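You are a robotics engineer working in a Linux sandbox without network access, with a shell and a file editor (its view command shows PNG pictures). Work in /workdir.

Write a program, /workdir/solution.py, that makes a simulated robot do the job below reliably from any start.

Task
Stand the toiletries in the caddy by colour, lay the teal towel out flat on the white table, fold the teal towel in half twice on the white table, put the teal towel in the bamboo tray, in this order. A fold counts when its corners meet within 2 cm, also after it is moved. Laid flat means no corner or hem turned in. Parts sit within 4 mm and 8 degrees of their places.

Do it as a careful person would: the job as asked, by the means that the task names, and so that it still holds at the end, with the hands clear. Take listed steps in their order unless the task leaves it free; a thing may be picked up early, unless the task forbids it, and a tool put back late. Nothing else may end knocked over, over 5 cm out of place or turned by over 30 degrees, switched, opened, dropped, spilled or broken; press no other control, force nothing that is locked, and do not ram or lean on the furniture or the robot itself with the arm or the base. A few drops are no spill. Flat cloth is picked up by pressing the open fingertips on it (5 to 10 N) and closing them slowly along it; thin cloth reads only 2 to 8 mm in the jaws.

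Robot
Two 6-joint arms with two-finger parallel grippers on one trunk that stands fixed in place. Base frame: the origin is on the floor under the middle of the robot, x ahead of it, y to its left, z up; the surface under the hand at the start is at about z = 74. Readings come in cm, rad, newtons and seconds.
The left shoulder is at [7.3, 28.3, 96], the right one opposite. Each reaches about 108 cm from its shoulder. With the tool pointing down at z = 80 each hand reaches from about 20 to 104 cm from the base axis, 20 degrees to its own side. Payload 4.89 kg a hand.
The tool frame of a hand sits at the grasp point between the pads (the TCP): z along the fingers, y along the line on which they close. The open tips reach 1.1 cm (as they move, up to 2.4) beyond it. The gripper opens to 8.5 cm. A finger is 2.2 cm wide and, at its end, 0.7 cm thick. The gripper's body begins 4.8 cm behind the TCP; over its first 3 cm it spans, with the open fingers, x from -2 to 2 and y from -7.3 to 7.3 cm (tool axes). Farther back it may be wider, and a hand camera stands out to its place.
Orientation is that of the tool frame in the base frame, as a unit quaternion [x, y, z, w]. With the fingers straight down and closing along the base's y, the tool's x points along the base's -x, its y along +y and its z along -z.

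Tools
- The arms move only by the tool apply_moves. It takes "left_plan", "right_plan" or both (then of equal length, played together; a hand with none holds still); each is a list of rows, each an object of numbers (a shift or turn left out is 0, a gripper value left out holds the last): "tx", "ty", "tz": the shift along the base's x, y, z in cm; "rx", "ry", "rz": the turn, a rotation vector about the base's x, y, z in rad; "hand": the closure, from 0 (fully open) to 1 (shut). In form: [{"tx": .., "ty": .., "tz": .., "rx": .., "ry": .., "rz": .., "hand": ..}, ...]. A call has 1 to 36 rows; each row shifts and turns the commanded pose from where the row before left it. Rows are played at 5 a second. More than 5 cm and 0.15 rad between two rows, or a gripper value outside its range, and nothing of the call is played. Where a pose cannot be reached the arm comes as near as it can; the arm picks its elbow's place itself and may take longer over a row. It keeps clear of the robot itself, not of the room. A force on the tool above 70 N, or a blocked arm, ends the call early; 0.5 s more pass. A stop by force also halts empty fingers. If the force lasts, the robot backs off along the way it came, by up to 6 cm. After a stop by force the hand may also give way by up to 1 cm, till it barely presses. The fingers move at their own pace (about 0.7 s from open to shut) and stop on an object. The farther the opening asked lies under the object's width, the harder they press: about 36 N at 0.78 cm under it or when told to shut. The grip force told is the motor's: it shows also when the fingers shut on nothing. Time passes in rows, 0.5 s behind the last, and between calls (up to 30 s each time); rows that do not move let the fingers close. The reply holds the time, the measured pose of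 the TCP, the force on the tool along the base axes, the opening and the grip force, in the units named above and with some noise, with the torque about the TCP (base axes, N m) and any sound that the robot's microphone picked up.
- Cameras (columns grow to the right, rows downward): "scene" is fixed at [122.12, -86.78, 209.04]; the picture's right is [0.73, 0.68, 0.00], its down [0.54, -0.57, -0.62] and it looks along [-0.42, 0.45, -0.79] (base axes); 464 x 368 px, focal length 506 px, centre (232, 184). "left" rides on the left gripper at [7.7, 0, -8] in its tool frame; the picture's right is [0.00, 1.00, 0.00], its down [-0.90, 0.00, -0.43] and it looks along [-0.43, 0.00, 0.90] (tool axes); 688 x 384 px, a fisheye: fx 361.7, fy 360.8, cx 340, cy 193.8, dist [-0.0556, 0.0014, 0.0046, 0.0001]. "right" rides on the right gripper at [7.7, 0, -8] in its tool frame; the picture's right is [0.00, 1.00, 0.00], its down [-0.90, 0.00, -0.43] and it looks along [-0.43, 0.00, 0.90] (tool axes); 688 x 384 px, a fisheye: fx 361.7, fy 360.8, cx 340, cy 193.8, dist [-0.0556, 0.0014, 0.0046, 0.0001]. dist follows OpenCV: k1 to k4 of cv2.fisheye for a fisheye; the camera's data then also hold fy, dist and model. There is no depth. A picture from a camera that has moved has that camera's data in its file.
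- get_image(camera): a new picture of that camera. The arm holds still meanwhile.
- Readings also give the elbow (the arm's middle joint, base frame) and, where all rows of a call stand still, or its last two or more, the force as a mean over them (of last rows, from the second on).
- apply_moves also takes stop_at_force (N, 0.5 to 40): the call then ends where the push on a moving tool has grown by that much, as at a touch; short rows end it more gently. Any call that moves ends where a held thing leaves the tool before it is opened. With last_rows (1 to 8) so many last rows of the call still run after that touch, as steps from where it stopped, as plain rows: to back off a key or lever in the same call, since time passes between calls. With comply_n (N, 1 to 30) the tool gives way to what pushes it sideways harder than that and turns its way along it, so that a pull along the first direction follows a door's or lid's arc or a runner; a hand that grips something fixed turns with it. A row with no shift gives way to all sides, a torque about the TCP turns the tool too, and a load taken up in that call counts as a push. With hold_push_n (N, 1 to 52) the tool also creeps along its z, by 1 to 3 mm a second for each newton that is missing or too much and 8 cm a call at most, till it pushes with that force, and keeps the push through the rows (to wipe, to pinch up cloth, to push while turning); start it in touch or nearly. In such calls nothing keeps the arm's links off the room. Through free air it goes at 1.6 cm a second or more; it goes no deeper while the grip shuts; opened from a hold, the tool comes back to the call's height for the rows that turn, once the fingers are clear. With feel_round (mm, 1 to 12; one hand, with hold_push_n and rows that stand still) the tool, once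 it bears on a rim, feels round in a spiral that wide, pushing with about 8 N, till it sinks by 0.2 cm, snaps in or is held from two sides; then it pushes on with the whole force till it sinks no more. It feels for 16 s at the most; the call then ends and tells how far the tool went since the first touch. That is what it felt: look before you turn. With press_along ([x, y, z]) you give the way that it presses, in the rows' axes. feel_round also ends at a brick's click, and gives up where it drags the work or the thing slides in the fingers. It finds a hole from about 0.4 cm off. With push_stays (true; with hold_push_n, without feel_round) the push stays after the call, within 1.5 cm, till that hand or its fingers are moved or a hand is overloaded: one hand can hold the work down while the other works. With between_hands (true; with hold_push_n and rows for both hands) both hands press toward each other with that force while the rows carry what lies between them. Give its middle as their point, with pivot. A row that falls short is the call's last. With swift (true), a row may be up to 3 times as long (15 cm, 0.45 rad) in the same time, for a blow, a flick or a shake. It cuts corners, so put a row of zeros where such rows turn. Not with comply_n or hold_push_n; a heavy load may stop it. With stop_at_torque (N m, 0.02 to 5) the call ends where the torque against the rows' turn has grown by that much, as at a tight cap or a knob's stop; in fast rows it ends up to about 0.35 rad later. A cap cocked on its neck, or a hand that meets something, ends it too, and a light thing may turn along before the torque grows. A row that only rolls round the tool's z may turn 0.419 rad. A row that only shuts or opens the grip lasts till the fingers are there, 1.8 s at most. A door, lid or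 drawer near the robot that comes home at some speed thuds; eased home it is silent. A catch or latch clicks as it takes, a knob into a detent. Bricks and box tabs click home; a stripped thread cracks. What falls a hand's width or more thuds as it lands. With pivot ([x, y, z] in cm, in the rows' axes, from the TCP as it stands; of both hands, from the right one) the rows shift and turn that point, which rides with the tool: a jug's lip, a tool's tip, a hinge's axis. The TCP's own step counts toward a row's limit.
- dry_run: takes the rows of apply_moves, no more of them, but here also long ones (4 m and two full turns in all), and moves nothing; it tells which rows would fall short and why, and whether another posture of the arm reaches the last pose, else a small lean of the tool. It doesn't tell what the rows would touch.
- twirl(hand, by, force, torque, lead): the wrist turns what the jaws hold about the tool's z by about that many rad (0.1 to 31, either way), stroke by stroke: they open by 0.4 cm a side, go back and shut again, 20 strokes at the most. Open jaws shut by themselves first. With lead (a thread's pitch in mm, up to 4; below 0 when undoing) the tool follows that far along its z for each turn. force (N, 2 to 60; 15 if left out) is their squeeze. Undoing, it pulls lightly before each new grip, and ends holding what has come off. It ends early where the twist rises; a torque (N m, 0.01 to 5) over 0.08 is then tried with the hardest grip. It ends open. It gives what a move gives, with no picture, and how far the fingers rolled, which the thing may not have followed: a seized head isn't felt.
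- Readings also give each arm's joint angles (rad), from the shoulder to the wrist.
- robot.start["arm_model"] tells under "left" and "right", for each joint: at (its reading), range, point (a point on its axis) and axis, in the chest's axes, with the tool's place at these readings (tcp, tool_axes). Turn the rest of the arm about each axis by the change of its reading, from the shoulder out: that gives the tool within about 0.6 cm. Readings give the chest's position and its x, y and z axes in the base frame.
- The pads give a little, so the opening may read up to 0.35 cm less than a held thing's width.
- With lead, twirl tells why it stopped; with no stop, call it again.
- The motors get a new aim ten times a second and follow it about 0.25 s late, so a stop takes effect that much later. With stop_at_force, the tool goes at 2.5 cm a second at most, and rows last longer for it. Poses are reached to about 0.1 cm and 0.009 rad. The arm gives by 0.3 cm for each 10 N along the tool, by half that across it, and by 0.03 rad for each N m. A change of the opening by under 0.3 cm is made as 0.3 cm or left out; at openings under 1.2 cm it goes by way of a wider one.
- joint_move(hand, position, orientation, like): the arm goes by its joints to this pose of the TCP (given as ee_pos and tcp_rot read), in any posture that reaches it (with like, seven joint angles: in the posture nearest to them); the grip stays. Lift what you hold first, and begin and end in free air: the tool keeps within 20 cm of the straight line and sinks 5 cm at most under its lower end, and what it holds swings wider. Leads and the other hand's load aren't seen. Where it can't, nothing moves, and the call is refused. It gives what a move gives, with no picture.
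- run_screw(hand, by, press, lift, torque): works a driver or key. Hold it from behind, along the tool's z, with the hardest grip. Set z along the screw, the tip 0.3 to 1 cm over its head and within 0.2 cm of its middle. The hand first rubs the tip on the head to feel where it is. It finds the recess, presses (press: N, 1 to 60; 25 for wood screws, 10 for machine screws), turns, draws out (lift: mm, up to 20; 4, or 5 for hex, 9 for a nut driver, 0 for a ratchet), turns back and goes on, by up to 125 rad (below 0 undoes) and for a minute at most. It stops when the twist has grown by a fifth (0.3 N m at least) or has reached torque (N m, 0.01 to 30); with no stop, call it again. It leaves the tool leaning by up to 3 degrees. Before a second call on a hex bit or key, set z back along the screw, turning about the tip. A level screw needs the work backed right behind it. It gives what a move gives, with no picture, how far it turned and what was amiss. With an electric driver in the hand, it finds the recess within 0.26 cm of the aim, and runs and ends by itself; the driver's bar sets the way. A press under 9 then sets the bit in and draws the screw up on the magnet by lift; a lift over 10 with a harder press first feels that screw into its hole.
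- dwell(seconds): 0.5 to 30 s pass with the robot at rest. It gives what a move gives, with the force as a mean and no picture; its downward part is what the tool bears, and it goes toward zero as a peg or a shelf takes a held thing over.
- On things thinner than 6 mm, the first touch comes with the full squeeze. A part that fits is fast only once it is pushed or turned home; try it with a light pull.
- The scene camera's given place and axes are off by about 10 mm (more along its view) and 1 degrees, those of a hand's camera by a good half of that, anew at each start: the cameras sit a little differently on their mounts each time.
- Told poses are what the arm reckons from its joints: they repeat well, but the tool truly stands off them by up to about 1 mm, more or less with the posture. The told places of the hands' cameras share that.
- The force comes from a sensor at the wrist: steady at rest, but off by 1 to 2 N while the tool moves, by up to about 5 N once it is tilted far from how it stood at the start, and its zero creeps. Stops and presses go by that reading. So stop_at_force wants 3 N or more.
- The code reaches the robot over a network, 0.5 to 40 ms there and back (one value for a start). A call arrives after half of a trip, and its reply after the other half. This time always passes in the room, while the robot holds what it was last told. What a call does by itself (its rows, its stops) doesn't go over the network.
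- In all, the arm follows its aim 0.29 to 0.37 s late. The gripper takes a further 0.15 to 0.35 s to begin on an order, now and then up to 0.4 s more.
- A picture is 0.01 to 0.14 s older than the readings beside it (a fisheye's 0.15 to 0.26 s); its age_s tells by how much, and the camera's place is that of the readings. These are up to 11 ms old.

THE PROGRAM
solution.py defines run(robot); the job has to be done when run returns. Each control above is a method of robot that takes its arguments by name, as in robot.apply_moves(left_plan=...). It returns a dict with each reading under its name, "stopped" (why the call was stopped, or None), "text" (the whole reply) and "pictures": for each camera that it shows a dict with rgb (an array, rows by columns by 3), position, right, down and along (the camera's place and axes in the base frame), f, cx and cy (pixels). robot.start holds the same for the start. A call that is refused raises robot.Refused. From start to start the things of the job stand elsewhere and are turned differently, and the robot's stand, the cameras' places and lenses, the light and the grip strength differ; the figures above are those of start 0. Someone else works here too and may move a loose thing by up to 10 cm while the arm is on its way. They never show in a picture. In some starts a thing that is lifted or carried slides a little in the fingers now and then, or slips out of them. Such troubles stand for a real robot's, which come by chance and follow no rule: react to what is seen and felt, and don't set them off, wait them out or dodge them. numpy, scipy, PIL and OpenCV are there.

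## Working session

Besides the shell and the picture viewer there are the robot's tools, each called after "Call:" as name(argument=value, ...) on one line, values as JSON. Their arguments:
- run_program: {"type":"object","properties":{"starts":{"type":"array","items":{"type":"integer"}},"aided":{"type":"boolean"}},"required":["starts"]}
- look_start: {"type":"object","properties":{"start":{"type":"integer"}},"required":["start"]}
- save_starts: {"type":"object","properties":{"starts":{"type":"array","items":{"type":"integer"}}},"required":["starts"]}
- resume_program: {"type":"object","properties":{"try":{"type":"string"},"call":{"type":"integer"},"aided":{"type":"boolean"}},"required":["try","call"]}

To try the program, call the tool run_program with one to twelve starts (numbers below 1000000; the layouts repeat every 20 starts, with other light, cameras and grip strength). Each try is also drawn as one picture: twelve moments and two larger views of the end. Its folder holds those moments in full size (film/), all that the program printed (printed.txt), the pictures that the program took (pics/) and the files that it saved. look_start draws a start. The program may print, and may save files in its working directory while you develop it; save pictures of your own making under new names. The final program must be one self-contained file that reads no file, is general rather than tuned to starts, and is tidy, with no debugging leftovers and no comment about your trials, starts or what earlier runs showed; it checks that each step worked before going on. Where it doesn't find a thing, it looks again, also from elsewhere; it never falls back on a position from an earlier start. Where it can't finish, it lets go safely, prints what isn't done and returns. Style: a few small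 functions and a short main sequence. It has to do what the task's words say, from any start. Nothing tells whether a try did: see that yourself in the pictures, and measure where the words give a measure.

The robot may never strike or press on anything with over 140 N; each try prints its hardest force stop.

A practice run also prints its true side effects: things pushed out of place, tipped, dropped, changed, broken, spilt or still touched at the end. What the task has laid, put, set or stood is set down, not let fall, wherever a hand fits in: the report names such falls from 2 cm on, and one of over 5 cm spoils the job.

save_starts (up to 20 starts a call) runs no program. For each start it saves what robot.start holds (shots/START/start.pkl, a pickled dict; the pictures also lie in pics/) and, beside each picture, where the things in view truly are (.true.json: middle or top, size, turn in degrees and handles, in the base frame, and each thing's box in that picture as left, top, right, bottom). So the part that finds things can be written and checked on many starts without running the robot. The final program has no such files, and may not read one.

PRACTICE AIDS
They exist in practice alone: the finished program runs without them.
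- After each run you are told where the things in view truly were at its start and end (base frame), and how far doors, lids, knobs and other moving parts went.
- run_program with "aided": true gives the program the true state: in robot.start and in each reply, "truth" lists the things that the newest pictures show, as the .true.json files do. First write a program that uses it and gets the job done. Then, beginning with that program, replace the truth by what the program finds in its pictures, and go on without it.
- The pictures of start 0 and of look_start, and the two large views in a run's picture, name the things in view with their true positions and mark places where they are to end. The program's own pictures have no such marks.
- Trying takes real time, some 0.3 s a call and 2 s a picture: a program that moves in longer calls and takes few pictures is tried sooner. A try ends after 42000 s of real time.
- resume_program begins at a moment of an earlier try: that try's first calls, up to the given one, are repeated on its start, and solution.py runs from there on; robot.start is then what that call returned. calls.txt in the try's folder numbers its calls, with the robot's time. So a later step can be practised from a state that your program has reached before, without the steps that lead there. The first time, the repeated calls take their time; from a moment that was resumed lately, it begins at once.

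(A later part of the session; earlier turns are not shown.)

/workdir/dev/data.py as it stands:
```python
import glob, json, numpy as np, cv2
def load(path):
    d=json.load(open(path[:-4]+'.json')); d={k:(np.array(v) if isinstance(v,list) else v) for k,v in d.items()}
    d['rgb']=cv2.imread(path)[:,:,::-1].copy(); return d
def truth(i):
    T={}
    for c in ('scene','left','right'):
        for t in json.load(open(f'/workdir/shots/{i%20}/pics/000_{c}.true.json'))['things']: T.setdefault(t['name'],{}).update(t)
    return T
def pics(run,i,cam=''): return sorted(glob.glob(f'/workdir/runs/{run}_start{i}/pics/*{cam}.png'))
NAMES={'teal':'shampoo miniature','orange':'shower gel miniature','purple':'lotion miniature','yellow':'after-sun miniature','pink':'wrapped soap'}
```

Call:
run_program(starts=[152,153,154,155,156,157,158,159,160,161,162,163])

```text
start 152: the program ran to its end; ended at 2285 s after 1204 calls; force stops 0; side effects: none; picture: runs/065_start152/film.png
truly, at the start (base frame, cm): caddy middle [41.6, 44.9, 75.8], turned -94.0 degrees; shampoo miniature middle [56.9, 37.8, 79.0], turned -107.0 degrees; shower gel miniature middle [69.2, 25.2, 78.6], turned -72.0 degrees; lotion miniature middle [43.2, 24.3, 78.4], turned 14.0 degrees; after-sun miniature middle [73.5, 46.3, 78.2], turned -161.0 degrees; wrapped soap middle [71.0, 18.6, 77.3], turned -175.0 degrees; teal towel middle [47.2, -4.0, 76.2], its own corners [[43.4, 6.6, 74.6], [39.3, -4.0, 74.4], [37.2, -15.6, 74.6], [48.4, 4.4, 78.3]], 28% lying open; white table top [65.0, 0.0, 74.0], turned -90.0 degrees; bamboo tray top [50.0, -37.5, 74.5], turned -90.0 degrees; bamboo tray middle [50.0, -37.5, 75.2], turned -90.0 degrees
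truly, at the end (base frame, cm): caddy middle [41.6, 44.9, 75.8], turned -94.0 degrees; shampoo miniature middle [42.3, 54.9, 79.8], turned -33.0 degrees; shower gel miniature middle [41.9, 49.9, 79.4], turned -12.0 degrees; lotion miniature middle [41.6, 45.0, 79.2], turned 73.0 degrees; after-sun miniature middle [41.3, 39.9, 79.0], turned -160.0 degrees; wrapped soap middle [40.9, 34.8, 78.1], turned -94.0 degrees; teal towel middle [49.7, -36.9, 75.7], its own corners [[59.8, -43.6, 75.4], [59.6, -43.5, 74.8], [59.1, -43.1, 76.9], [59.3, -43.2, 76.0]], 26% lying open; white table top [65.0, 0.0, 74.0], turned -90.0 degrees; bamboo tray top [50.0, -37.5, 74.5], turned -90.0 degrees; bamboo tray middle [50.0, -37.5, 75.2], turned -90.0 degrees

start 153: the program ran to its end; ended at 1199 s after 651 calls; force stops 0; side effects: none; picture: runs/065_start153/film.png
truly, at the start (base frame, cm): caddy middle [37.6, 19.9, 75.8], turned 90.0 degrees; shampoo miniature middle [70.8, 22.2, 79.0], turned -5.0 degrees; shower gel miniature middle [54.2, 38.2, 78.6], turned 139.0 degrees; lotion miniature middle [54.2, 13.8, 78.4], turned 4.0 degrees; after-sun miniature middle [28.5, 25.1, 78.2], turned 3.0 degrees; wrapped soap middle [62.9, 14.2, 77.3], turned -7.0 degrees; teal towel middle [41.0, -12.7, 76.1], its own corners [[37.1, -1.3, 74.6], [32.9, -10.7, 74.6], [32.2, -26.5, 74.3], [41.3, -4.1, 80.0]], 27% lying open; white table top [60.0, -10.0, 74.0], turned -90.0 degrees; bamboo tray top [45.0, -47.5, 74.5], turned -90.0 degrees; round vase middle [85.0, 35.0, 81.6], turned -90.0 degrees
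truly, at the end (base frame, cm): caddy middle [37.6, 19.9, 75.8], turned 90.0 degrees; shampoo miniature middle [37.6, 10.0, 79.8], turned -4.0 degrees; shower gel miniature middle [37.6, 14.9, 79.4], turned 139.0 degrees; lotion miniature middle [37.6, 19.9, 79.2], turned 4.0 degrees; after-sun miniature middle [37.6, 25.0, 79.0], turned 3.0 degrees; wrapped soap middle [37.7, 29.9, 78.1], turned -90.0 degrees; teal towel middle [45.7, -48.1, 75.7], its own corners [[56.1, -42.5, 74.8], [56.1, -42.2, 75.5], [56.3, -42.6, 76.0], [55.5, -42.6, 76.8]], 25% lying open; white table top [60.0, -10.0, 74.0], turned -90.0 degrees; bamboo tray top [45.0, -47.5, 74.5], turned -90.0 degrees; bamboo tray middle [45.0, -47.5, 75.2], turned -90.0 degrees

start 154: the program ran to its end; ended at 2997 s after 1607 calls; force stops 0; side effects: none; picture: runs/065_start154/film.png
truly, at the start (base frame, cm): caddy middle [38.6, 25.8, 75.8], turned -98.0 degrees; shampoo miniature middle [49.2, 46.4, 79.0], turned 36.0 degrees; shower gel miniature middle [63.6, 18.8, 78.6], turned -164.0 degrees; lotion miniature middle [52.3, 23.4, 78.4], turned 63.0 degrees; after-sun miniature middle [50.7, 29.2, 78.2], turned -147.0 degrees; wrapped soap middle [71.9, 40.4, 77.3], turned -139.0 degrees; teal towel middle [46.5, -10.5, 76.0], its own corners [[44.8, 0.8, 74.5], [38.9, -7.9, 74.7], [33.7, -19.9, 74.4], [48.7, -2.3, 80.0]], 28% lying open; white table top [65.0, -5.0, 74.0], turned -90.0 degrees; bamboo tray top [50.0, -42.5, 74.5], turned -90.0 degrees; round vase middle [90.0, 40.0, 81.6], turned -90.0 degrees
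truly, at the end (base frame, cm): caddy middle [38.6, 25.8, 75.8], turned -98.0 degrees; shampoo miniature middle [40.1, 35.6, 79.8], turned 37.0 degrees; shower gel miniature middle [39.4, 30.8, 79.4], turned -104.0 degrees; lotion miniature middle [38.6, 25.7, 79.2], turned 123.0 degrees; after-sun miniature middle [37.9, 20.8, 79.0], turned -146.0 degrees; wrapped soap middle [37.1, 15.9, 78.1], turned -98.0 degrees; teal towel middle [49.7, -42.7, 75.7], its own corners [[59.4, -49.8, 75.4], [59.2, -49.6, 74.8], [59.3, -48.9, 76.7], [60.1, -48.9, 75.8]], 26% lying open; white table top [65.0, -5.0, 74.0], turned -90.0 degrees; bamboo tray top [50.0, -42.5, 74.5], turned -90.0 degrees; bamboo tray middle [50.0, -42.5, 75.2], turned -90.0 degrees

start 155: the program ran to its end; ended at 1101 s after 618 calls; force stops 0; side effects: none; picture: runs/065_start155/film.png
truly, at the start (base frame, cm): caddy middle [35.9, 23.6, 75.8], turned 73.0 degrees; shampoo miniature middle [43.0, 54.0, 79.0], turned -27.0 degrees; shower gel miniature middle [62.9, 21.8, 78.6], turned 152.0 degrees; lotion miniature middle [54.5, 48.1, 78.4], turned 148.0 degrees; after-sun miniature middle [63.9, 36.9, 78.2], turned -28.0 degrees; wrapped soap middle [48.6, 28.1, 77.3], turned -134.0 degrees; teal towel middle [42.4, -7.0, 76.1], its own corners [[43.0, 4.2, 74.3], [34.8, -3.6, 74.7], [28.5, -12.4, 74.3], [45.7, 0.1, 79.7]], 27% lying open; white table top [60.0, 0.0, 74.0], turned -90.0 degrees; bamboo tray top [45.0, -37.5, 74.5], turned -90.0 degrees; round vase middle [85.0, 45.0, 81.6], turned -90.0 degrees; bamboo tray middle [45.0, -37.5, 75.2], turned -90.0 degrees
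truly, at the end (base frame, cm): caddy middle [35.9, 23.6, 75.8], turned 73.0 degrees; shampoo miniature middle [33.0, 14.1, 79.8], turned 4.0 degrees; shower gel miniature middle [34.4, 18.8, 79.4], turned -163.0 degrees; lotion miniature middle [35.9, 23.7, 79.2], turned -167.0 degrees; after-sun miniature middle [37.4, 28.4, 79.0], turned 32.0 degrees; wrapped soap middle [38.9, 33.3, 78.1], turned -108.0 degrees; teal towel middle [44.8, -36.4, 75.7], its own corners [[55.9, -41.2, 76.0], [54.6, -41.5, 76.9], [55.1, -42.4, 74.8], [55.2, -42.3, 75.5]], 26% lying open; white table top [60.0, 0.0, 74.0], turned -90.0 degrees; bamboo tray top [45.0, -37.5, 74.5], turned -90.0 degrees; bamboo tray middle [45.0, -37.5, 75.2], turned -90.0 degrees

start 156: the program ran to its end; ended at 1306 s after 737 calls; force stops 0; side effects: none; picture: runs/065_start156/film.png
truly, at the start (base frame, cm): caddy middle [41.8, 47.5, 75.8], turned -91.0 degrees; shampoo miniature middle [77.9, 39.7, 79.0], turned 52.0 degrees; shower gel miniature middle [70.7, 54.0, 78.6], turned 146.0 degrees; lotion miniature middle [51.6, 29.8, 78.4], turned -58.0 degrees; after-sun miniature middle [33.8, 45.5, 78.2], turned 17.0 degrees; wrapped soap middle [50.2, 45.2, 77.3], turned 47.0 degrees; teal towel middle [49.8, 5.6, 76.3], its own corners [[45.8, 17.0, 74.5], [41.6, 7.5, 74.6], [41.2, -7.9, 74.9], [50.1, 14.2, 79.8]], 26% lying open; white table top [65.0, 5.0, 74.0], turned -90.0 degrees; bamboo tray top [50.0, -32.5, 74.5], turned -90.0 degrees; bamboo tray middle [50.0, -32.5, 75.2], turned -90.0 degrees; round vase middle [90.0, 50.0, 81.6], turned -90.0 degrees
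truly, at the end (base frame, cm): caddy middle [41.8, 47.5, 75.8], turned -91.0 degrees; shampoo miniature middle [42.0, 57.6, 79.8], turned 52.0 degrees; shower gel miniature middle [41.9, 52.5, 79.4], turned 176.0 degrees; lotion miniature middle [41.8, 47.4, 79.2], turned 2.0 degrees; after-sun miniature middle [41.8, 42.5, 79.0], turned 17.0 degrees; wrapped soap middle [41.6, 37.5, 78.1], turned 89.0 degrees; teal towel middle [50.0, -31.5, 75.7], its own corners [[59.8, -24.3, 75.3], [59.4, -24.5, 74.8], [58.9, -24.6, 76.5], [60.1, -24.7, 75.9]], 26% lying open; white table top [65.0, 5.0, 74.0], turned -90.0 degrees; bamboo tray top [50.0, -32.5, 74.5], turned -90.0 degrees; bamboo tray middle [50.0, -32.5, 75.2], turned -90.0 degrees

start 157: the program ran to its end; ended at 2112 s after 1113 calls; force stops 0; side effects: none; picture: runs/065_start157/film.png
truly, at the start (base frame, cm): caddy middle [39.9, 25.9, 75.8], turned 76.0 degrees; shampoo miniature middle [62.0, 23.1, 79.0], turned 150.0 degrees; shower gel miniature middle [51.2, 21.9, 78.6], turned 76.0 degrees; lotion miniature middle [57.8, 39.2, 78.4], turned 145.0 degrees; after-sun miniature middle [36.5, 51.5, 78.2], turned 94.0 degrees; wrapped soap middle [69.8, 41.1, 77.3], turned -163.0 degrees; teal towel middle [45.8, -7.4, 76.1], its own corners [[41.9, 4.0, 74.6], [37.6, -5.4, 74.6], [36.6, -21.0, 74.3], [45.8, 1.1, 80.1]], 28% lying open; white table top [60.0, 0.0, 74.0], turned -90.0 degrees; bamboo tray top [45.0, -37.5, 74.5], turned -90.0 degrees; bamboo tray middle [45.0, -37.5, 75.2], turned -90.0 degrees; round vase middle [85.0, 45.0, 81.6], turned -90.0 degrees
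truly, at the end (base frame, cm): caddy middle [39.9, 25.9, 75.8], turned 76.0 degrees; shampoo miniature middle [37.3, 16.2, 79.8], turned -151.0 degrees; shower gel miniature middle [38.6, 21.1, 79.4], turned 136.0 degrees; lotion miniature middle [39.9, 26.0, 79.2], turned -170.0 degrees; after-sun miniature middle [41.0, 30.8, 79.0], turned 154.0 degrees; wrapped soap middle [42.3, 35.6, 78.1], turned -104.0 degrees; teal towel middle [45.0, -36.8, 75.7], its own corners [[55.2, -30.3, 75.4], [54.5, -30.3, 74.8], [54.5, -30.7, 76.6], [55.6, -30.6, 76.0]], 26% lying open; white table top [60.0, 0.0, 74.0], turned -90.0 degrees; bamboo tray top [45.0, -37.5, 74.5], turned -90.0 degrees; bamboo tray middle [45.0, -37.5, 75.2], turned -90.0 degrees

start 158: the program ran to its end; ended at 1678 s after 875 calls; force stops 0; side effects: none; picture: runs/065_start158/film.png
truly, at the start (base frame, cm): caddy middle [45.3, 37.3, 75.8], turned 89.0 degrees; shampoo miniature middle [63.8, 43.8, 79.0], turned -124.0 degrees; shower gel miniature middle [62.3, 27.2, 78.6], turned 53.0 degrees; lotion miniature middle [68.7, 8.5, 78.4], turned -4.0 degrees; after-sun miniature middle [41.3, 17.1, 78.2], turned 111.0 degrees; wrapped soap middle [74.8, 24.5, 77.3], turned -31.0 degrees; teal towel middle [49.2, -9.2, 76.1], its own corners [[43.7, 0.8, 74.5], [41.0, -10.1, 74.5], [40.0, -21.0, 74.6], [45.9, -1.0, 79.2]], 28% lying open; white table top [65.0, -5.0, 74.0], turned -90.0 degrees; bamboo tray top [50.0, -42.5, 74.5], turned -90.0 degrees; bamboo tray middle [50.0, -42.5, 75.2], turned -90.0 degrees
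truly, at the end (base frame, cm): caddy middle [45.3, 37.3, 75.8], turned 89.0 degrees; shampoo miniature middle [45.1, 27.3, 79.8], turned -124.0 degrees; shower gel miniature middle [45.1, 32.2, 79.4], turned 113.0 degrees; lotion miniature middle [45.2, 37.3, 79.2], turned -4.0 degrees; after-sun miniature middle [45.3, 42.3, 79.0], turned 111.0 degrees; wrapped soap middle [45.4, 47.2, 78.1], turned -91.0 degrees; teal towel middle [50.3, -42.8, 75.7], its own corners [[61.0, -37.3, 76.0], [60.1, -37.6, 76.6], [60.7, -37.0, 74.8], [60.8, -37.0, 75.5]], 26% lying open; white table top [65.0, -5.0, 74.0], turned -90.0 degrees; bamboo tray top [50.0, -42.5, 74.5], turned -90.0 degrees; bamboo tray middle [50.0, -42.5, 75.2], turned -90.0 degrees

start 159: the program ran to its end; ended at 2000 s after 1052 calls; force stops 0; side effects: none; picture: runs/065_start159/film.png
truly, at the start (base frame, cm): caddy middle [36.2, 18.3, 75.8], turned 101.0 degrees; shampoo miniature middle [67.4, 18.5, 79.0], turned 14.0 degrees; shower gel miniature middle [33.1, 35.6, 78.6], turned 6.0 degrees; lotion miniature middle [38.4, 42.8, 78.4], turned 138.0 degrees; after-sun miniature middle [70.0, 11.6, 78.2], turned -110.0 degrees; wrapped soap middle [48.5, 31.6, 77.3], turned -83.0 degrees; teal towel middle [41.1, -14.2, 76.1], its own corners [[38.1, -2.3, 74.6], [33.4, -11.2, 74.7], [27.9, -25.6, 74.3], [42.5, -6.1, 80.1]], 28% lying open; white table top [60.0, -10.0, 74.0], turned -90.0 degrees; bamboo tray top [45.0, -47.5, 74.5], turned -90.0 degrees; round vase middle [85.0, 35.0, 81.6], turned -90.0 degrees; bamboo tray middle [45.0, -47.5, 75.2], turned -90.0 degrees
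truly, at the end (base frame, cm): caddy middle [36.2, 18.3, 75.8], turned 101.0 degrees; shampoo miniature middle [38.1, 8.5, 79.8], turned 14.0 degrees; shower gel miniature middle [37.2, 13.4, 79.4], turned 6.0 degrees; lotion miniature middle [36.2, 18.3, 79.2], turned 123.0 degrees; after-sun miniature middle [35.2, 23.2, 79.0], turned -110.0 degrees; wrapped soap middle [34.2, 28.1, 78.1], turned -79.0 degrees; teal towel middle [45.4, -46.9, 75.7], its own corners [[55.7, -40.1, 76.0], [54.9, -40.4, 76.6], [54.8, -40.2, 74.8], [55.4, -40.5, 75.4]], 26% lying open; white table top [60.0, -10.0, 74.0], turned -90.0 degrees; bamboo tray top [45.0, -47.5, 74.5], turned -90.0 degrees; bamboo tray middle [45.0, -47.5, 75.2], turned -90.0 degrees

start 160: the program ran to its end; ended at 2947 s after 1731 calls; force stops 0; side effects: none; picture: runs/065_start160/film.png
truly, at the start (base frame, cm): caddy middle [53.5, 26.5, 75.8], turned -87.0 degrees; shampoo miniature middle [44.2, 26.5, 79.0], turned -8.0 degrees; shower gel miniature middle [38.0, 17.0, 78.6], turned -147.0 degrees; lotion miniature middle [75.9, 38.1, 78.4], turned -94.0 degrees; after-sun miniature middle [61.9, 33.8, 78.2], turned 87.0 degrees; wrapped soap middle [68.6, 44.4, 77.3], turned 148.0 degrees; teal towel middle [53.4, -20.9, 76.0], its own corners [[47.6, -11.0, 74.5], [45.4, -21.9, 74.6], [45.0, -33.8, 74.7], [49.4, -13.0, 79.0]], 28% lying open; white table top [70.0, -10.0, 74.0], turned -90.0 degrees; bamboo tray top [55.0, -47.5, 74.5], turned -90.0 degrees; bamboo tray middle [55.0, -47.5, 75.2], turned -90.0 degrees
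truly, at the end (base frame, cm): caddy middle [53.5, 26.5, 75.8], turned -87.0 degrees; shampoo miniature middle [47.9, 29.6, 78.4], turned -22.0 degrees; shower gel miniature middle [53.1, 31.6, 79.4], turned -147.0 degrees; lotion miniature middle [53.6, 26.5, 79.2], turned -94.0 degrees; after-sun miniature middle [53.8, 21.5, 79.0], turned 87.0 degrees; wrapped soap middle [54.1, 16.6, 78.1], turned -87.0 degrees; teal towel middle [55.2, -47.2, 75.7], its own corners [[65.1, -53.2, 76.0], [64.7, -52.7, 76.7], [65.3, -53.6, 74.8], [65.5, -54.0, 75.5]], 26% lying open; white table top [70.0, -10.0, 74.0], turned -90.0 degrees; bamboo tray top [55.0, -47.5, 74.5], turned -90.0 degrees; bamboo tray middle [55.0, -47.5, 75.2], turned -90.0 degrees
Not done: standing the toiletries in the caddy, as the teal toiletry would not go into the caddy.

start 161: the program ran to its end; ended at 1089 s after 649 calls; force stops 0; side effects: none; picture: runs/065_start161/film.png
truly, at the start (base frame, cm): caddy middle [34.2, 19.7, 75.8], turned -91.0 degrees; shampoo miniature middle [64.4, 23.7, 79.0], turned 173.0 degrees; shower gel miniature middle [54.0, 11.5, 78.6], turned -138.0 degrees; lotion miniature middle [48.0, 21.2, 78.4], turned 62.0 degrees; after-sun miniature middle [63.2, 41.1, 78.2], turned 49.0 degrees; wrapped soap middle [54.4, 24.6, 77.3], turned 26.0 degrees; teal towel middle [36.4, -13.0, 75.9], its own corners [[33.9, -2.1, 74.5], [28.9, -11.0, 74.5], [25.1, -24.7, 74.6], [38.5, -4.5, 80.1]], 29% lying open; white table top [55.0, -10.0, 74.0], turned -90.0 degrees; bamboo tray top [40.0, -47.5, 74.5], turned -90.0 degrees; round vase middle [80.0, 35.0, 81.6], turned -90.0 degrees
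truly, at the end (base frame, cm): caddy middle [34.2, 19.7, 75.8], turned -91.0 degrees; shampoo miniature middle [34.3, 29.7, 79.8], turned 173.0 degrees; shower gel miniature middle [34.3, 24.7, 79.4], turned -160.0 degrees; lotion miniature middle [34.2, 19.7, 79.2], turned 62.0 degrees; after-sun miniature middle [34.2, 14.6, 79.0], turned 113.0 degrees; wrapped soap middle [34.1, 9.6, 78.1], turned 89.0 degrees; teal towel middle [39.8, -47.3, 75.7], its own corners [[50.5, -41.6, 75.9], [49.6, -41.4, 76.6], [49.7, -41.1, 74.8], [49.9, -41.2, 75.5]], 26% lying open; white table top [55.0, -10.0, 74.0], turned -90.0 degrees; bamboo tray top [40.0, -47.5, 74.5], turned -90.0 degrees; bamboo tray middle [40.0, -47.5, 75.2], turned -90.0 degrees

start 162: the program ran to its end; ended at 2382 s after 1269 calls; force stops 0; side effects: none; picture: runs/065_start162/film.png
truly, at the start (base frame, cm): caddy middle [44.2, 20.3, 75.8], turned 98.0 degrees; shampoo miniature middle [65.4, 16.1, 79.0], turned -45.0 degrees; shower gel miniature middle [70.0, 40.9, 78.6], turned 157.0 degrees; lotion miniature middle [46.0, 39.8, 78.4], turned 160.0 degrees; after-sun miniature middle [63.5, 31.2, 78.2], turned -31.0 degrees; wrapped soap middle [69.6, 24.4, 77.3], turned 23.0 degrees; teal towel middle [48.5, -7.3, 76.1], its own corners [[44.6, 4.2, 74.6], [40.4, -5.2, 74.6], [39.0, -21.0, 74.3], [48.9, 1.2, 80.0]], 27% lying open; white table top [65.0, -5.0, 74.0], turned -90.0 degrees; bamboo tray top [50.0, -42.5, 74.5], turned -90.0 degrees; bamboo tray middle [50.0, -42.5, 75.2], turned -90.0 degrees
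truly, at the end (base frame, cm): caddy middle [44.2, 20.3, 75.8], turned 98.0 degrees; shampoo miniature middle [45.6, 10.4, 79.8], turned -45.0 degrees; shower gel miniature middle [44.9, 15.3, 79.4], turned 157.0 degrees; lotion miniature middle [44.2, 20.2, 79.2], turned 161.0 degrees; after-sun miniature middle [43.6, 25.3, 79.0], turned -31.0 degrees; wrapped soap middle [43.0, 30.1, 78.1], turned 98.0 degrees; teal towel middle [50.8, -42.0, 75.7], its own corners [[60.8, -35.5, 74.8], [60.8, -35.4, 75.4], [61.2, -35.8, 75.9], [60.0, -35.5, 76.9]], 26% lying open; white table top [65.0, -5.0, 74.0], turned -90.0 degrees; bamboo tray top [50.0, -42.5, 74.5], turned -90.0 degrees; bamboo tray middle [50.0, -42.5, 75.2], turned -90.0 degrees

start 163: the program ran to its end; ended at 767 s after 485 calls; force stops 0; side effects: none; picture: runs/065_start163/film.png
truly, at the start (base frame, cm): caddy middle [31.3, 33.1, 75.8], turned -94.0 degrees; shampoo miniature middle [39.9, 31.1, 79.0], turned 78.0 degrees; shower gel miniature middle [39.6, 21.0, 78.6], turned -76.0 degrees; lotion miniature middle [44.7, 41.4, 78.4], turned 16.0 degrees; after-sun miniature middle [60.2, 23.8, 78.2], turned -50.0 degrees; wrapped soap middle [46.5, 34.1, 77.3], turned 143.0 degrees; teal towel middle [36.4, -10.7, 76.0], its own corners [[33.3, 0.6, 74.5], [28.5, -8.8, 74.7], [24.1, -21.8, 74.7], [37.1, -2.4, 79.8]], 30% lying open; white table top [55.0, -5.0, 74.0], turned -90.0 degrees; bamboo tray top [40.0, -42.5, 74.5], turned -90.0 degrees; round vase middle [80.0, 40.0, 81.6], turned -90.0 degrees
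truly, at the end (base frame, cm): caddy middle [31.3, 33.1, 75.8], turned -94.0 degrees; shampoo miniature middle [32.1, 43.1, 79.8], turned 138.0 degrees; shower gel miniature middle [31.7, 38.1, 79.4], turned -76.0 degrees; lotion miniature middle [31.4, 33.2, 79.2], turned 44.0 degrees; after-sun miniature middle [31.0, 28.1, 79.0], turned -50.0 degrees; wrapped soap middle [30.5, 23.1, 78.1], turned 86.0 degrees; teal towel middle [40.5, -42.4, 75.7], its own corners [[50.2, -48.6, 76.7], [50.6, -48.7, 75.9], [50.5, -49.2, 75.3], [49.8, -48.8, 74.8]], 26% lying open; white table top [55.0, -5.0, 74.0], turned -90.0 degrees; bamboo tray top [40.0, -42.5, 74.5], turned -90.0 degrees; bamboo tray middle [40.0, -42.5, 75.2], turned -90.0 degrees
```

```bash
cd /workdir; cat > dev/m065.py <<'E'
import numpy as np
D={152:([41.6,44.9,-94],[[42.3,54.9],[41.9,49.9],[41.6,45.0],[41.3,39.9],[40.9,34.8]],-94,[[59.8, -43.6, 75.4], [59.6, -43.5, 74.8], [59.1, -43.1, 76.9], [59.3, -43.2, 76.0]]),
153:([37.6,19.9,90],[[37.6,10.0],[37.6,14.9],[37.6,19.9],[37.6,25.0],[37.7,29.9]],-90,[[56.1, -42.5, 74.8], [56.1, -42.2, 75.5], [56.3, -42.6, 76.0], [55.5, -42.6, 76.8]]),
154:([38.6,25.8,-98],[[40.1,35.6],[39.4,30.8],[38.6,25.7],[37.9,20.8],[37.1,15.9]],-98,[[59.4, -49.8, 75.4], [59.2, -49.6, 74.8], [59.3, -48.9, 76.7], [60.1, -48.9, 75.8]]),
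155:([35.9,23.6,73],[[33.0,14.1],[34.4,18.8],[35.9,23.7],[37.4,28.4],[38.9,33.3]],-108,[[55.9, -41.2, 76.0], [54.6, -41.5, 76.9], [55.1, -42.4, 74.8], [55.2, -42.3, 75.5]]),
156:([41.8,47.5,-91],[[42.0,57.6],[41.9,52.5],[41.8,47.4],[41.8,42.5],[41.6,37.5]],89,[[59.8, -24.3, 75.3], [59.4, -24.5, 74.8], [58.9, -24.6, 76.5], [60.1, -24.7, 75.9]]),
157:([39.9,25.9,76],[[37.3,16.2],[38.6,21.1],[39.9,26.0],[41.0,30.8],[42.3,35.6]],-104,[[55.2, -30.3, 75.4], [54.5, -30.3, 74.8], [54.5, -30.7, 76.6], [55.6, -30.6, 76.0]]),
158:([45.3,37.3,89],[[45.1,27.3],[45.1,32.2],[45.2,37.3],[45.3,42.3],[45.4,47.2]],-91,[[61.0, -37.3, 76.0], [60.1, -37.6, 76.6], [60.7, -37.0, 74.8], [60.8, -37.0, 75.5]]),
159:([36.2,18.3,101],[[38.1,8.5],[37.2,13.4],[36.2,18.3],[35.2,23.2],[34.2,28.1]],-79,[[55.7, -40.1, 76.0], [54.9, -40.4, 76.6], [54.8, -40.2, 74.8], [55.4, -40.5, 75.4]]),
160:([53.5,26.5,-87],[[47.9,29.6],[53.1,31.6],[53.6,26.5],[53.8,21.5],[54.1,16.6]],-87,[[65.1, -53.2, 76.0], [64.7, -52.7, 76.7], [65.3, -53.6, 74.8], [65.5, -54.0, 75.5]]),
161:([34.2,19.7,-91],[[34.3,29.7],[34.3,24.7],[34.2,19.7],[34.2,14.6],[34.1,9.6]],89,[[50.5, -41.6, 75.9], [49.6, -41.4, 76.6], [49.7, -41.1, 74.8], [49.9, -41.2, 75.5]]),
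162:([44.2,20.3,98],[[45.6,10.4],[44.9,15.3],[44.2,20.2],[43.6,25.3],[43.0,30.1]],98,[[60.8, -35.5, 74.8], [60.8, -35.4, 75.4], [61.2, -35.8, 75.9], [60.0, -35.5, 76.9]]),
163:([31.3,33.1,-94],[[32.1,43.1],[31.7,38.1],[31.4,33.2],[31.0,28.1],[30.5,23.1]],86,[[50.2, -48.6, 76.7], [50.6, -48.7, 75.9], [50.5, -49.2, 75.3], [49.8, -48.8, 74.8]])}
E
tail -4 dev/m051.py >> dev/m065.py; python dev/m065.py; python dev/cyc.py 065 152 153 154 155 156 157 158 159 160 161 162 163; cat runs/065_*/printed.txt; grep get_image runs/065_start160/calls.txt | head -70 | awk '{printf "%s:%s ",$1,$2}'
```

```text
152 item off 0.12 soap turn 0 corners level 0.86 3D 2.20 gaps [0.6 0.6 0.9]
153 item off 0.10 soap turn 0 corners level 0.80 3D 2.09 gaps [0.7 0.5 0.8]
154 item off 0.15 soap turn 0 corners level 1.14 3D 2.03 gaps [0.6 0.4 0.9]
155 item off 0.16 soap turn -1 corners level 1.44 3D 2.34 gaps [0.7 0.5 0.9]
156 item off 0.10 soap turn 0 corners level 1.20 3D 1.77 gaps [0.5 0.6 0.6]
157 item off 0.18 soap turn 0 corners level 1.14 3D 1.84 gaps [0.6 0.6 0.6]
158 item off 0.15 soap turn 0 corners level 0.95 3D 1.99 gaps [0.7 0.5 0.6]
159 item off 0.09 soap turn 0 corners level 0.91 3D 1.81 gaps [0.6 0.6 0.6]
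160 item off 8.56 soap turn 0 corners level 1.53 3D 2.19 gaps [0.7 0.5 0.7]
161 item off 0.13 soap turn 0 corners level 0.94 3D 1.83 gaps [0.7 0.4 0.7]
162 item off 0.22 soap turn 0 corners level 1.24 3D 2.25 gaps [0.6 0.5 1. ]
163 item off 0.14 soap turn 0 corners level 0.81 3D 1.95 gaps [0.5 0.6 0.8]
152 405f 412f 437f 788f 794f 818f 934f 940f 966f 1181f 1187f 1213f 1247T
153 236f 395f 401f 430f 611f 617f 646f 681T
154 412f 418f 444f 591f 597f 622f 658T 1053f 1059f 1084f 1118T 1337f 1343f 1369f 1403T 1593f 1599f 1624f 1659T
155 387f 393f 582f 588f 614f 649T
156 540f 546f 571f 706f 712f 736f 771T
157 503f 509f 534f 745f 751f 777f 811T 1092T 1098f 1123f 1158T
158 333f 339f 617f 623f 649f 684T 845f 851f 875f 910T
159 238f 368f 374f 400f 612f 618f 644f 1031f 1037f 1061f 1096T
160 978f 984f 1010f 1040T 1742f 1748f 1773f 1803T
161 610f 616f 645f 681T
162 218f 237f 414f 420f 446f 677f 683f 708f 743T 903f 909f 934f 969T 1250f 1256f 1281f 1315T
163 443T 449f 474f 510T
Not done: standing the toiletries in the caddy, as the teal toiletry would not go into the caddy.
3:3.0 5:4.1 8:6.9 10:8.1 16:14.1 20:17.1 24:22.9 28:26.5 34:33.4 38:39.0 42:44.4 46:48.0 50:52.3 54:73.5 58:80.0 62:85.2 69:101.3 79:119.6 83:123.6 87:127.9 91:131.7 98:145.0 108:164.9 112:169.2 116:174.1 120:177.9 127:191.9 137:211.3 141:214.8 145:219.6 149:223.1 156:240.4 166:259.3 170:262.5 174:266.8 178:270.0 188:288.6 192:293.0 196:297.4 200:304.3 204:310.0 208:314.5 212:318.9 216:325.8 220:331.6 224:335.6 228:339.9 232:344.5 236:351.4 240:357.1 244:361.8 248:365.9 252:369.5 256:374.9 260:381.0 264:387.0 268:390.3 272:394.7 276:399.1 280:406.1 284:411.8 288:416.3 292:420.7 296:427.6 300:433.3 304:437.4 308:441.7 312:446.4 316:453.3 320:459.1 
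```

View /workdir/runs/065_start160/film.png

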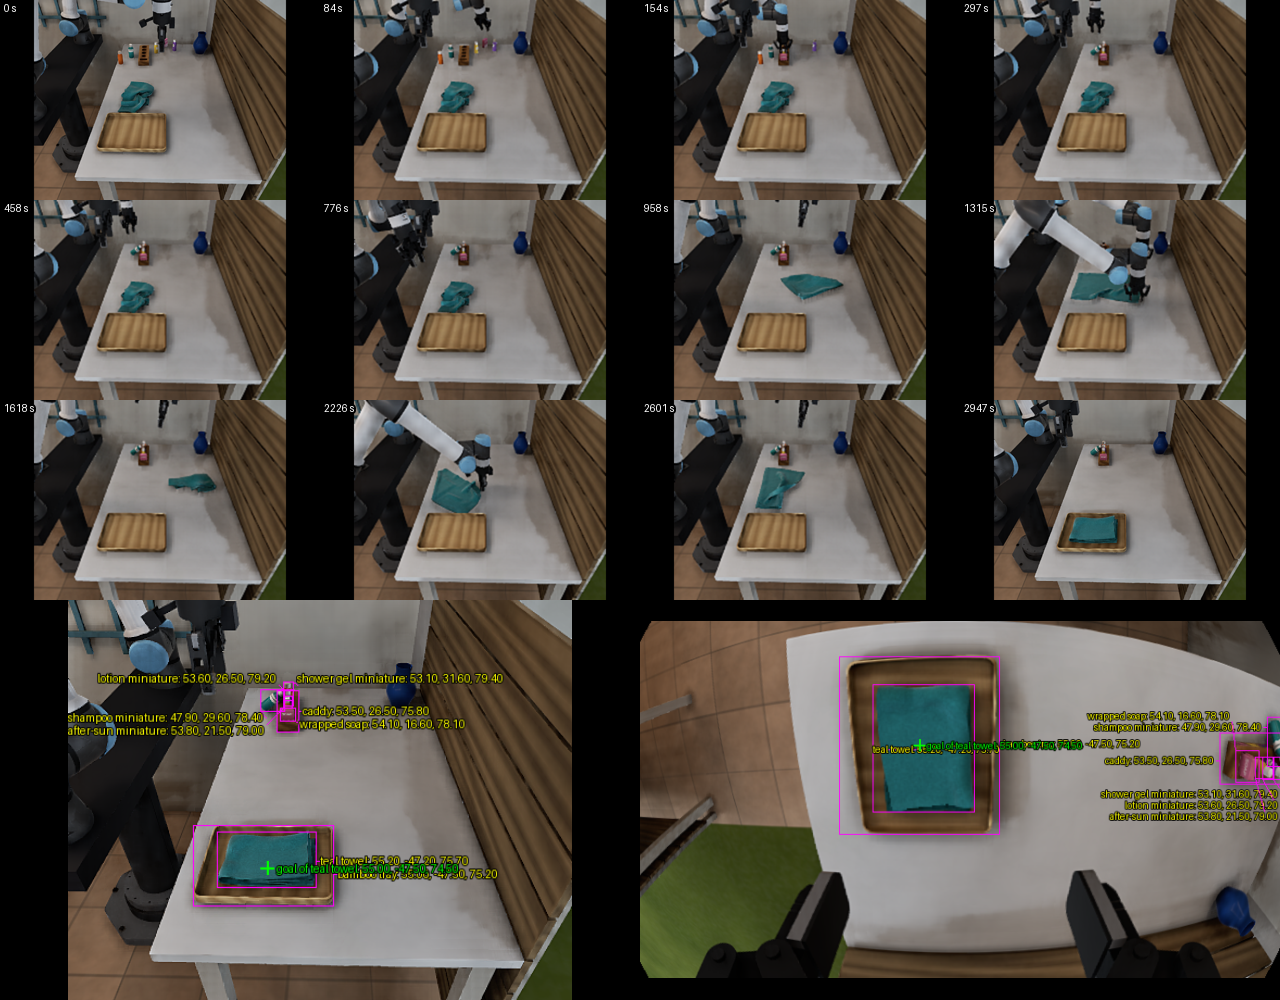

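```bash
cd /workdir && cp -r src dev/src_065
sed -n 176,196p runs/065_start160/calls.txt; python dev/pic.py 065_start160 178 188 192 196 200 204 208 212
```

```text
176 268.9 s apply_moves
177 270.0 s dwell
178 270.0 s get_image
179 274.4 s apply_moves
180 277.8 s apply_moves
181 277.9 s dry_run
182 280.1 s apply_moves
183 282.4 s apply_moves
184 283.8 s apply_moves
185 283.9 s dry_run
186 287.5 s apply_moves
187 288.6 s dwell
188 288.6 s get_image
189 288.9 s dry_run
190 291.9 s apply_moves
191 293.0 s dwell
192 293.0 s get_image
193 293.3 s dry_run
194 296.3 s apply_moves
195 297.4 s dwell
196 297.4 s get_image
```

View /workdir/dev/m.png

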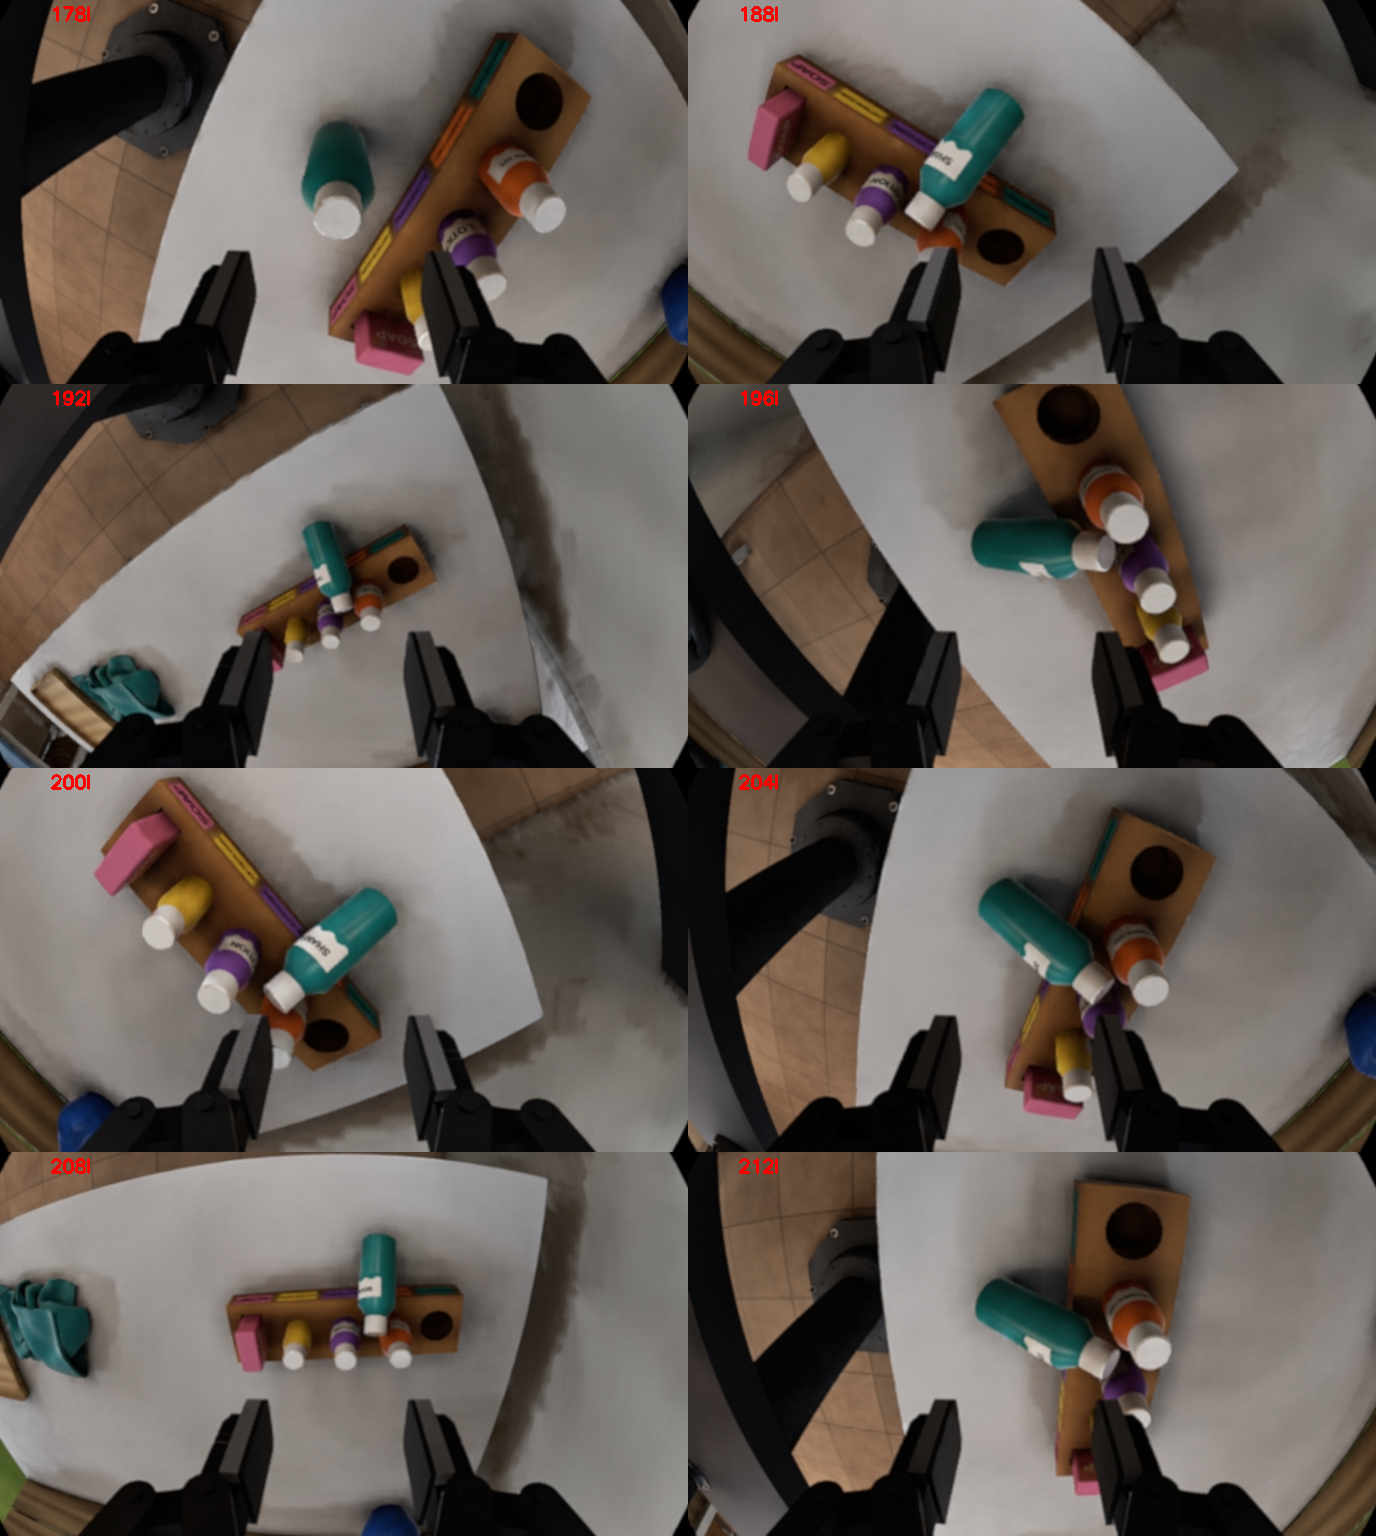

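```bash
cd /workdir && sed -n 1,150p src/c_view.py
```

```text
# ---------------------------------------------------------------- pictures

COLOURS = {  # hue in degrees, its spread, and the saturation at a thing's outline
    "teal": (181, 22, 0.25), "orange": (19, 6.5, 0.42), "purple": (276, 24, 0.24), "yellow": (46, 8.5, 0.36),
    "pink": (340, 20, 0.20), "pale pink": (328, 28, 0.055), "wood": (29.3, 5, 0.40), "bamboo": (36, 8, 0.20),
    "blue": (222, 12, 0.5),
}


def ramp(value, middle, width):
    return np.clip((value - middle) / width + 0.5, 0, 1)


class View:
    """A picture, with its colours balanced on the white table and its camera's mount corrected."""

    def __init__(self, picture, mount=None):
        self.picture = picture
        rgb = cv2.GaussianBlur(picture["rgb"].astype(np.float32), (0, 0), 0.7)
        some = rgb[::4, ::4].reshape(-1, 3)
        grey = some[(np.ptp(some, axis=1) < 0.25 * some.max(1)) & (some.max(1) > 60)]
        white = np.median(grey[grey.sum(1) >= np.median(grey.sum(1))], 0) if len(grey) > 200 else np.float32(150)
        self.rgb = rgb / white
        self.hue, self.saturation, self.value = cv2.split(cv2.cvtColor(self.rgb, cv2.COLOR_RGB2HSV))
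        self.clear = self.past_fingers() if "dist" in picture else np.ones_like(self.value)
        self.remount(np.zeros(6) if mount is None else mount)

    def past_fingers(self):
        """1 where the picture shows the room, 0 on the hand's own fingers and the lens's dark rim."""
        dark = (self.value < 0.24) & (self.saturation * self.value < 0.07)
        dark[:215, 45:-45] = False
        dark = cv2.morphologyEx(dark.astype(np.uint8), cv2.MORPH_OPEN, np.ones((3, 3)))
        labels = cv2.connectedComponents(dark)[1]
        own = np.isin(labels, labels[[0, -1]]) & (dark > 0)
        grey = (self.saturation < 0.2) & (self.value < 0.62)
        own |= grey & (cv2.morphologyEx(own.astype(np.uint8), cv2.MORPH_CLOSE, np.ones((1, 25))) > 0)
        return 1 - cv2.dilate(own.astype(np.float32), np.ones((5, 5)))

    def remount(self, mount):
        """Shift and turn the camera from its told place by mount, given in its own axes."""
        u, _, v = np.linalg.svd([self.picture[name] for name in ("right", "down", "along")])
        self.position = self.picture["position"] + mount[:3] @ u @ v
        self.axes = Rotation.from_rotvec(mount[3:]).as_matrix() @ u @ v

    def bend(self, angle):
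        k, a2 = self.picture["dist"], angle * angle
        return 1 + a2 * (k[0] + a2 * (k[1] + a2 * (k[2] + a2 * k[3])))

    def project(self, points):
        p, c = self.picture, (np.asarray(points, float) - self.position) @ self.axes.T
        if "dist" in p:
            aside = np.hypot(c[..., 0], c[..., 1]) + 1e-9
            angle = np.minimum(np.arctan2(aside, c[..., 2]), 1.5)
            scale = angle * self.bend(angle) / aside
        else:
            scale = 1 / np.maximum(c[..., 2], 1)
        return c[..., :2] * scale[..., None] * [p["f"], p.get("fy", p["f"])] + [p["cx"], p["cy"]]

    def on_plane(self, pixels, z):
        """Where the rays of these pixels meet the level plane at height z."""
        p = self.picture
        c = (np.asarray(pixels, float) - [p["cx"], p["cy"]]) / [p["f"], p.get("fy", p["f"])]
        if "dist" in p:
            angle = aside = norm(c) + 1e-9
            for _ in range(6):
                angle = aside / self.bend(angle)
            rays = lifted(c * (np.sin(angle) / aside)[..., None], np.cos(angle)) @ self.axes
        else:
            rays = lifted(c, 1) @ self.axes
        return self.position + rays * ((z - self.position[2]) / np.minimum(rays[..., 2], -1e-3))[..., None]

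    def colour(self, name):
        """How surely each pixel has this colour, from 0 to 1."""
        hue, spread, saturation = COLOURS[name]
        sure = (ramp(-np.abs(wrap(self.hue - hue, 360)), -spread, spread / 2) * ramp(self.value, 0.09, 0.06)
                * ramp(self.saturation, saturation, saturation))
        return np.maximum(sure, self.colour("pale pink") * ramp(self.value, 1.05, 0.1)) if name == "pink" else sure

    def tint(self, name):
        """How much of this colour each pixel holds; unlike colour(), it blends evenly across an edge."""
        return self.saturation * self.value * np.cos(np.radians(self.hue - COLOURS[name][0]))

    def sample(self, image, points):
        """The image's values at a two-dimensional array of points of the room; 0 outside the picture."""
        return pick(image, self.project(points))


def pick(image, pixels):
    pixels = pixels.astype(np.float32)
    return cv2.remap(image.astype(np.float32), pixels[..., 0], pixels[..., 1], cv2.INTER_LINEAR)


def evidence(views, name, points):
    """From -1 to 1 for each point: whether the views that see it find this colour there."""
    votes = sum(view.sample((2 * view.colour(name) - 1) * view.clear, points) for view in views)
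    return votes / np.maximum(sum(view.sample(view.clear, points) for view in views), 1)


def match_edges(view, name, pixels, outward, reach):
    """Where, within reach of these pixels, this colour ends toward outward; and for which that is clear."""
    offsets = np.arange(-reach - 2, reach + 2.1, 0.5)
    lines = pixels[:, None] + offsets[:, None] * outward[:, None]
    inside = np.max([pick(view.colour(name), lines - back * outward[:, None]) for back in (3, 6)], 0) > 0.5
    fall = -ndimage.gaussian_filter1d(pick(view.tint(name), lines), 2, axis=1, order=1)
    rows, peak = np.arange(len(pixels)), (fall * inside)[:, 4:-4].argmax(1) + 4
    a, b, c = (fall[rows, peak + k] for k in (-1, 0, 1))
    found = pixels + outward * (offsets[peak] + 0.25 * (a - c) / np.minimum(a - 2 * b + c, -1e-6))[:, None]
    free = pick(view.clear, found[:, None] + np.array([-3.0, 3.0])[:, None] * outward[:, None]).min(1) > 0.99
    return found, (b > 0.005) & (b >= np.maximum(a, c)) & inside[rows, peak] & free


def fit(misses, start, first, spread, scale, rounds=5):
    """Least squares on misses in pixels that discounts those beyond scale and keeps within about spread of first."""
    x = np.array(start, float)
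    for _ in range(rounds):
        miss = misses(x)
        slopes = np.stack([misses(x + 0.01 * step) - miss for step in np.diag(spread)], 1) / 0.01
        weighted = slopes.T / (1 + (miss / scale) ** 2) / 4
        x -= spread * np.linalg.solve(weighted @ slopes + np.eye(len(x)), weighted @ miss + (x - first) / spread)
    return x


def on_table(room, xy, margin=0.0):
    return ((xy[..., :2] > room.low + margin) & (xy[..., :2] < room.high - margin)).all(-1)


def in_box(xy, frame, size):
    """Which points lie in the rectangle of this size whose middle and direction are frame."""
    return (np.abs(turned(xy[..., :2] - frame[:2], -frame[2])) < np.asarray(size)[:2] / 2).all(-1)


def box_posts(frame, size, top, radius):
    """Posts that fill a box on the table."""
    along, across = (np.linspace(radius - s / 2, s / 2 - radius, int(s / radius)) for s in size[:2])
    xy = frame[:2] + turned(list(itertools.product(along, across)), frame[2])
    return lifted(lifted(xy, radius * 1.15), top)


def find_shape(room, views, name, z, pattern, angles, cell=0.4, reach=20):
    """Middle and direction at which a coloured shape, given as pattern(xy) from -1 to 1, fits best."""
    points = grid(room.low - reach, room.high + reach, cell)
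    seen = evidence(views, name, lifted(points, z)) * on_table(room, points, -1)
    local, best = grid([-reach] * 2, [reach + cell / 2] * 2, cell), (0, np.zeros(3))
    for angle in angles:
        shape = pattern(turned(local, -angle)).astype(np.float32)
        scores = cv2.matchTemplate(seen.astype(np.float32), shape, cv2.TM_CCORR) / np.abs(shape).sum()
        index = np.unravel_index(scores.argmax(), scores.shape)
        if scores[index] > best[0]:
```

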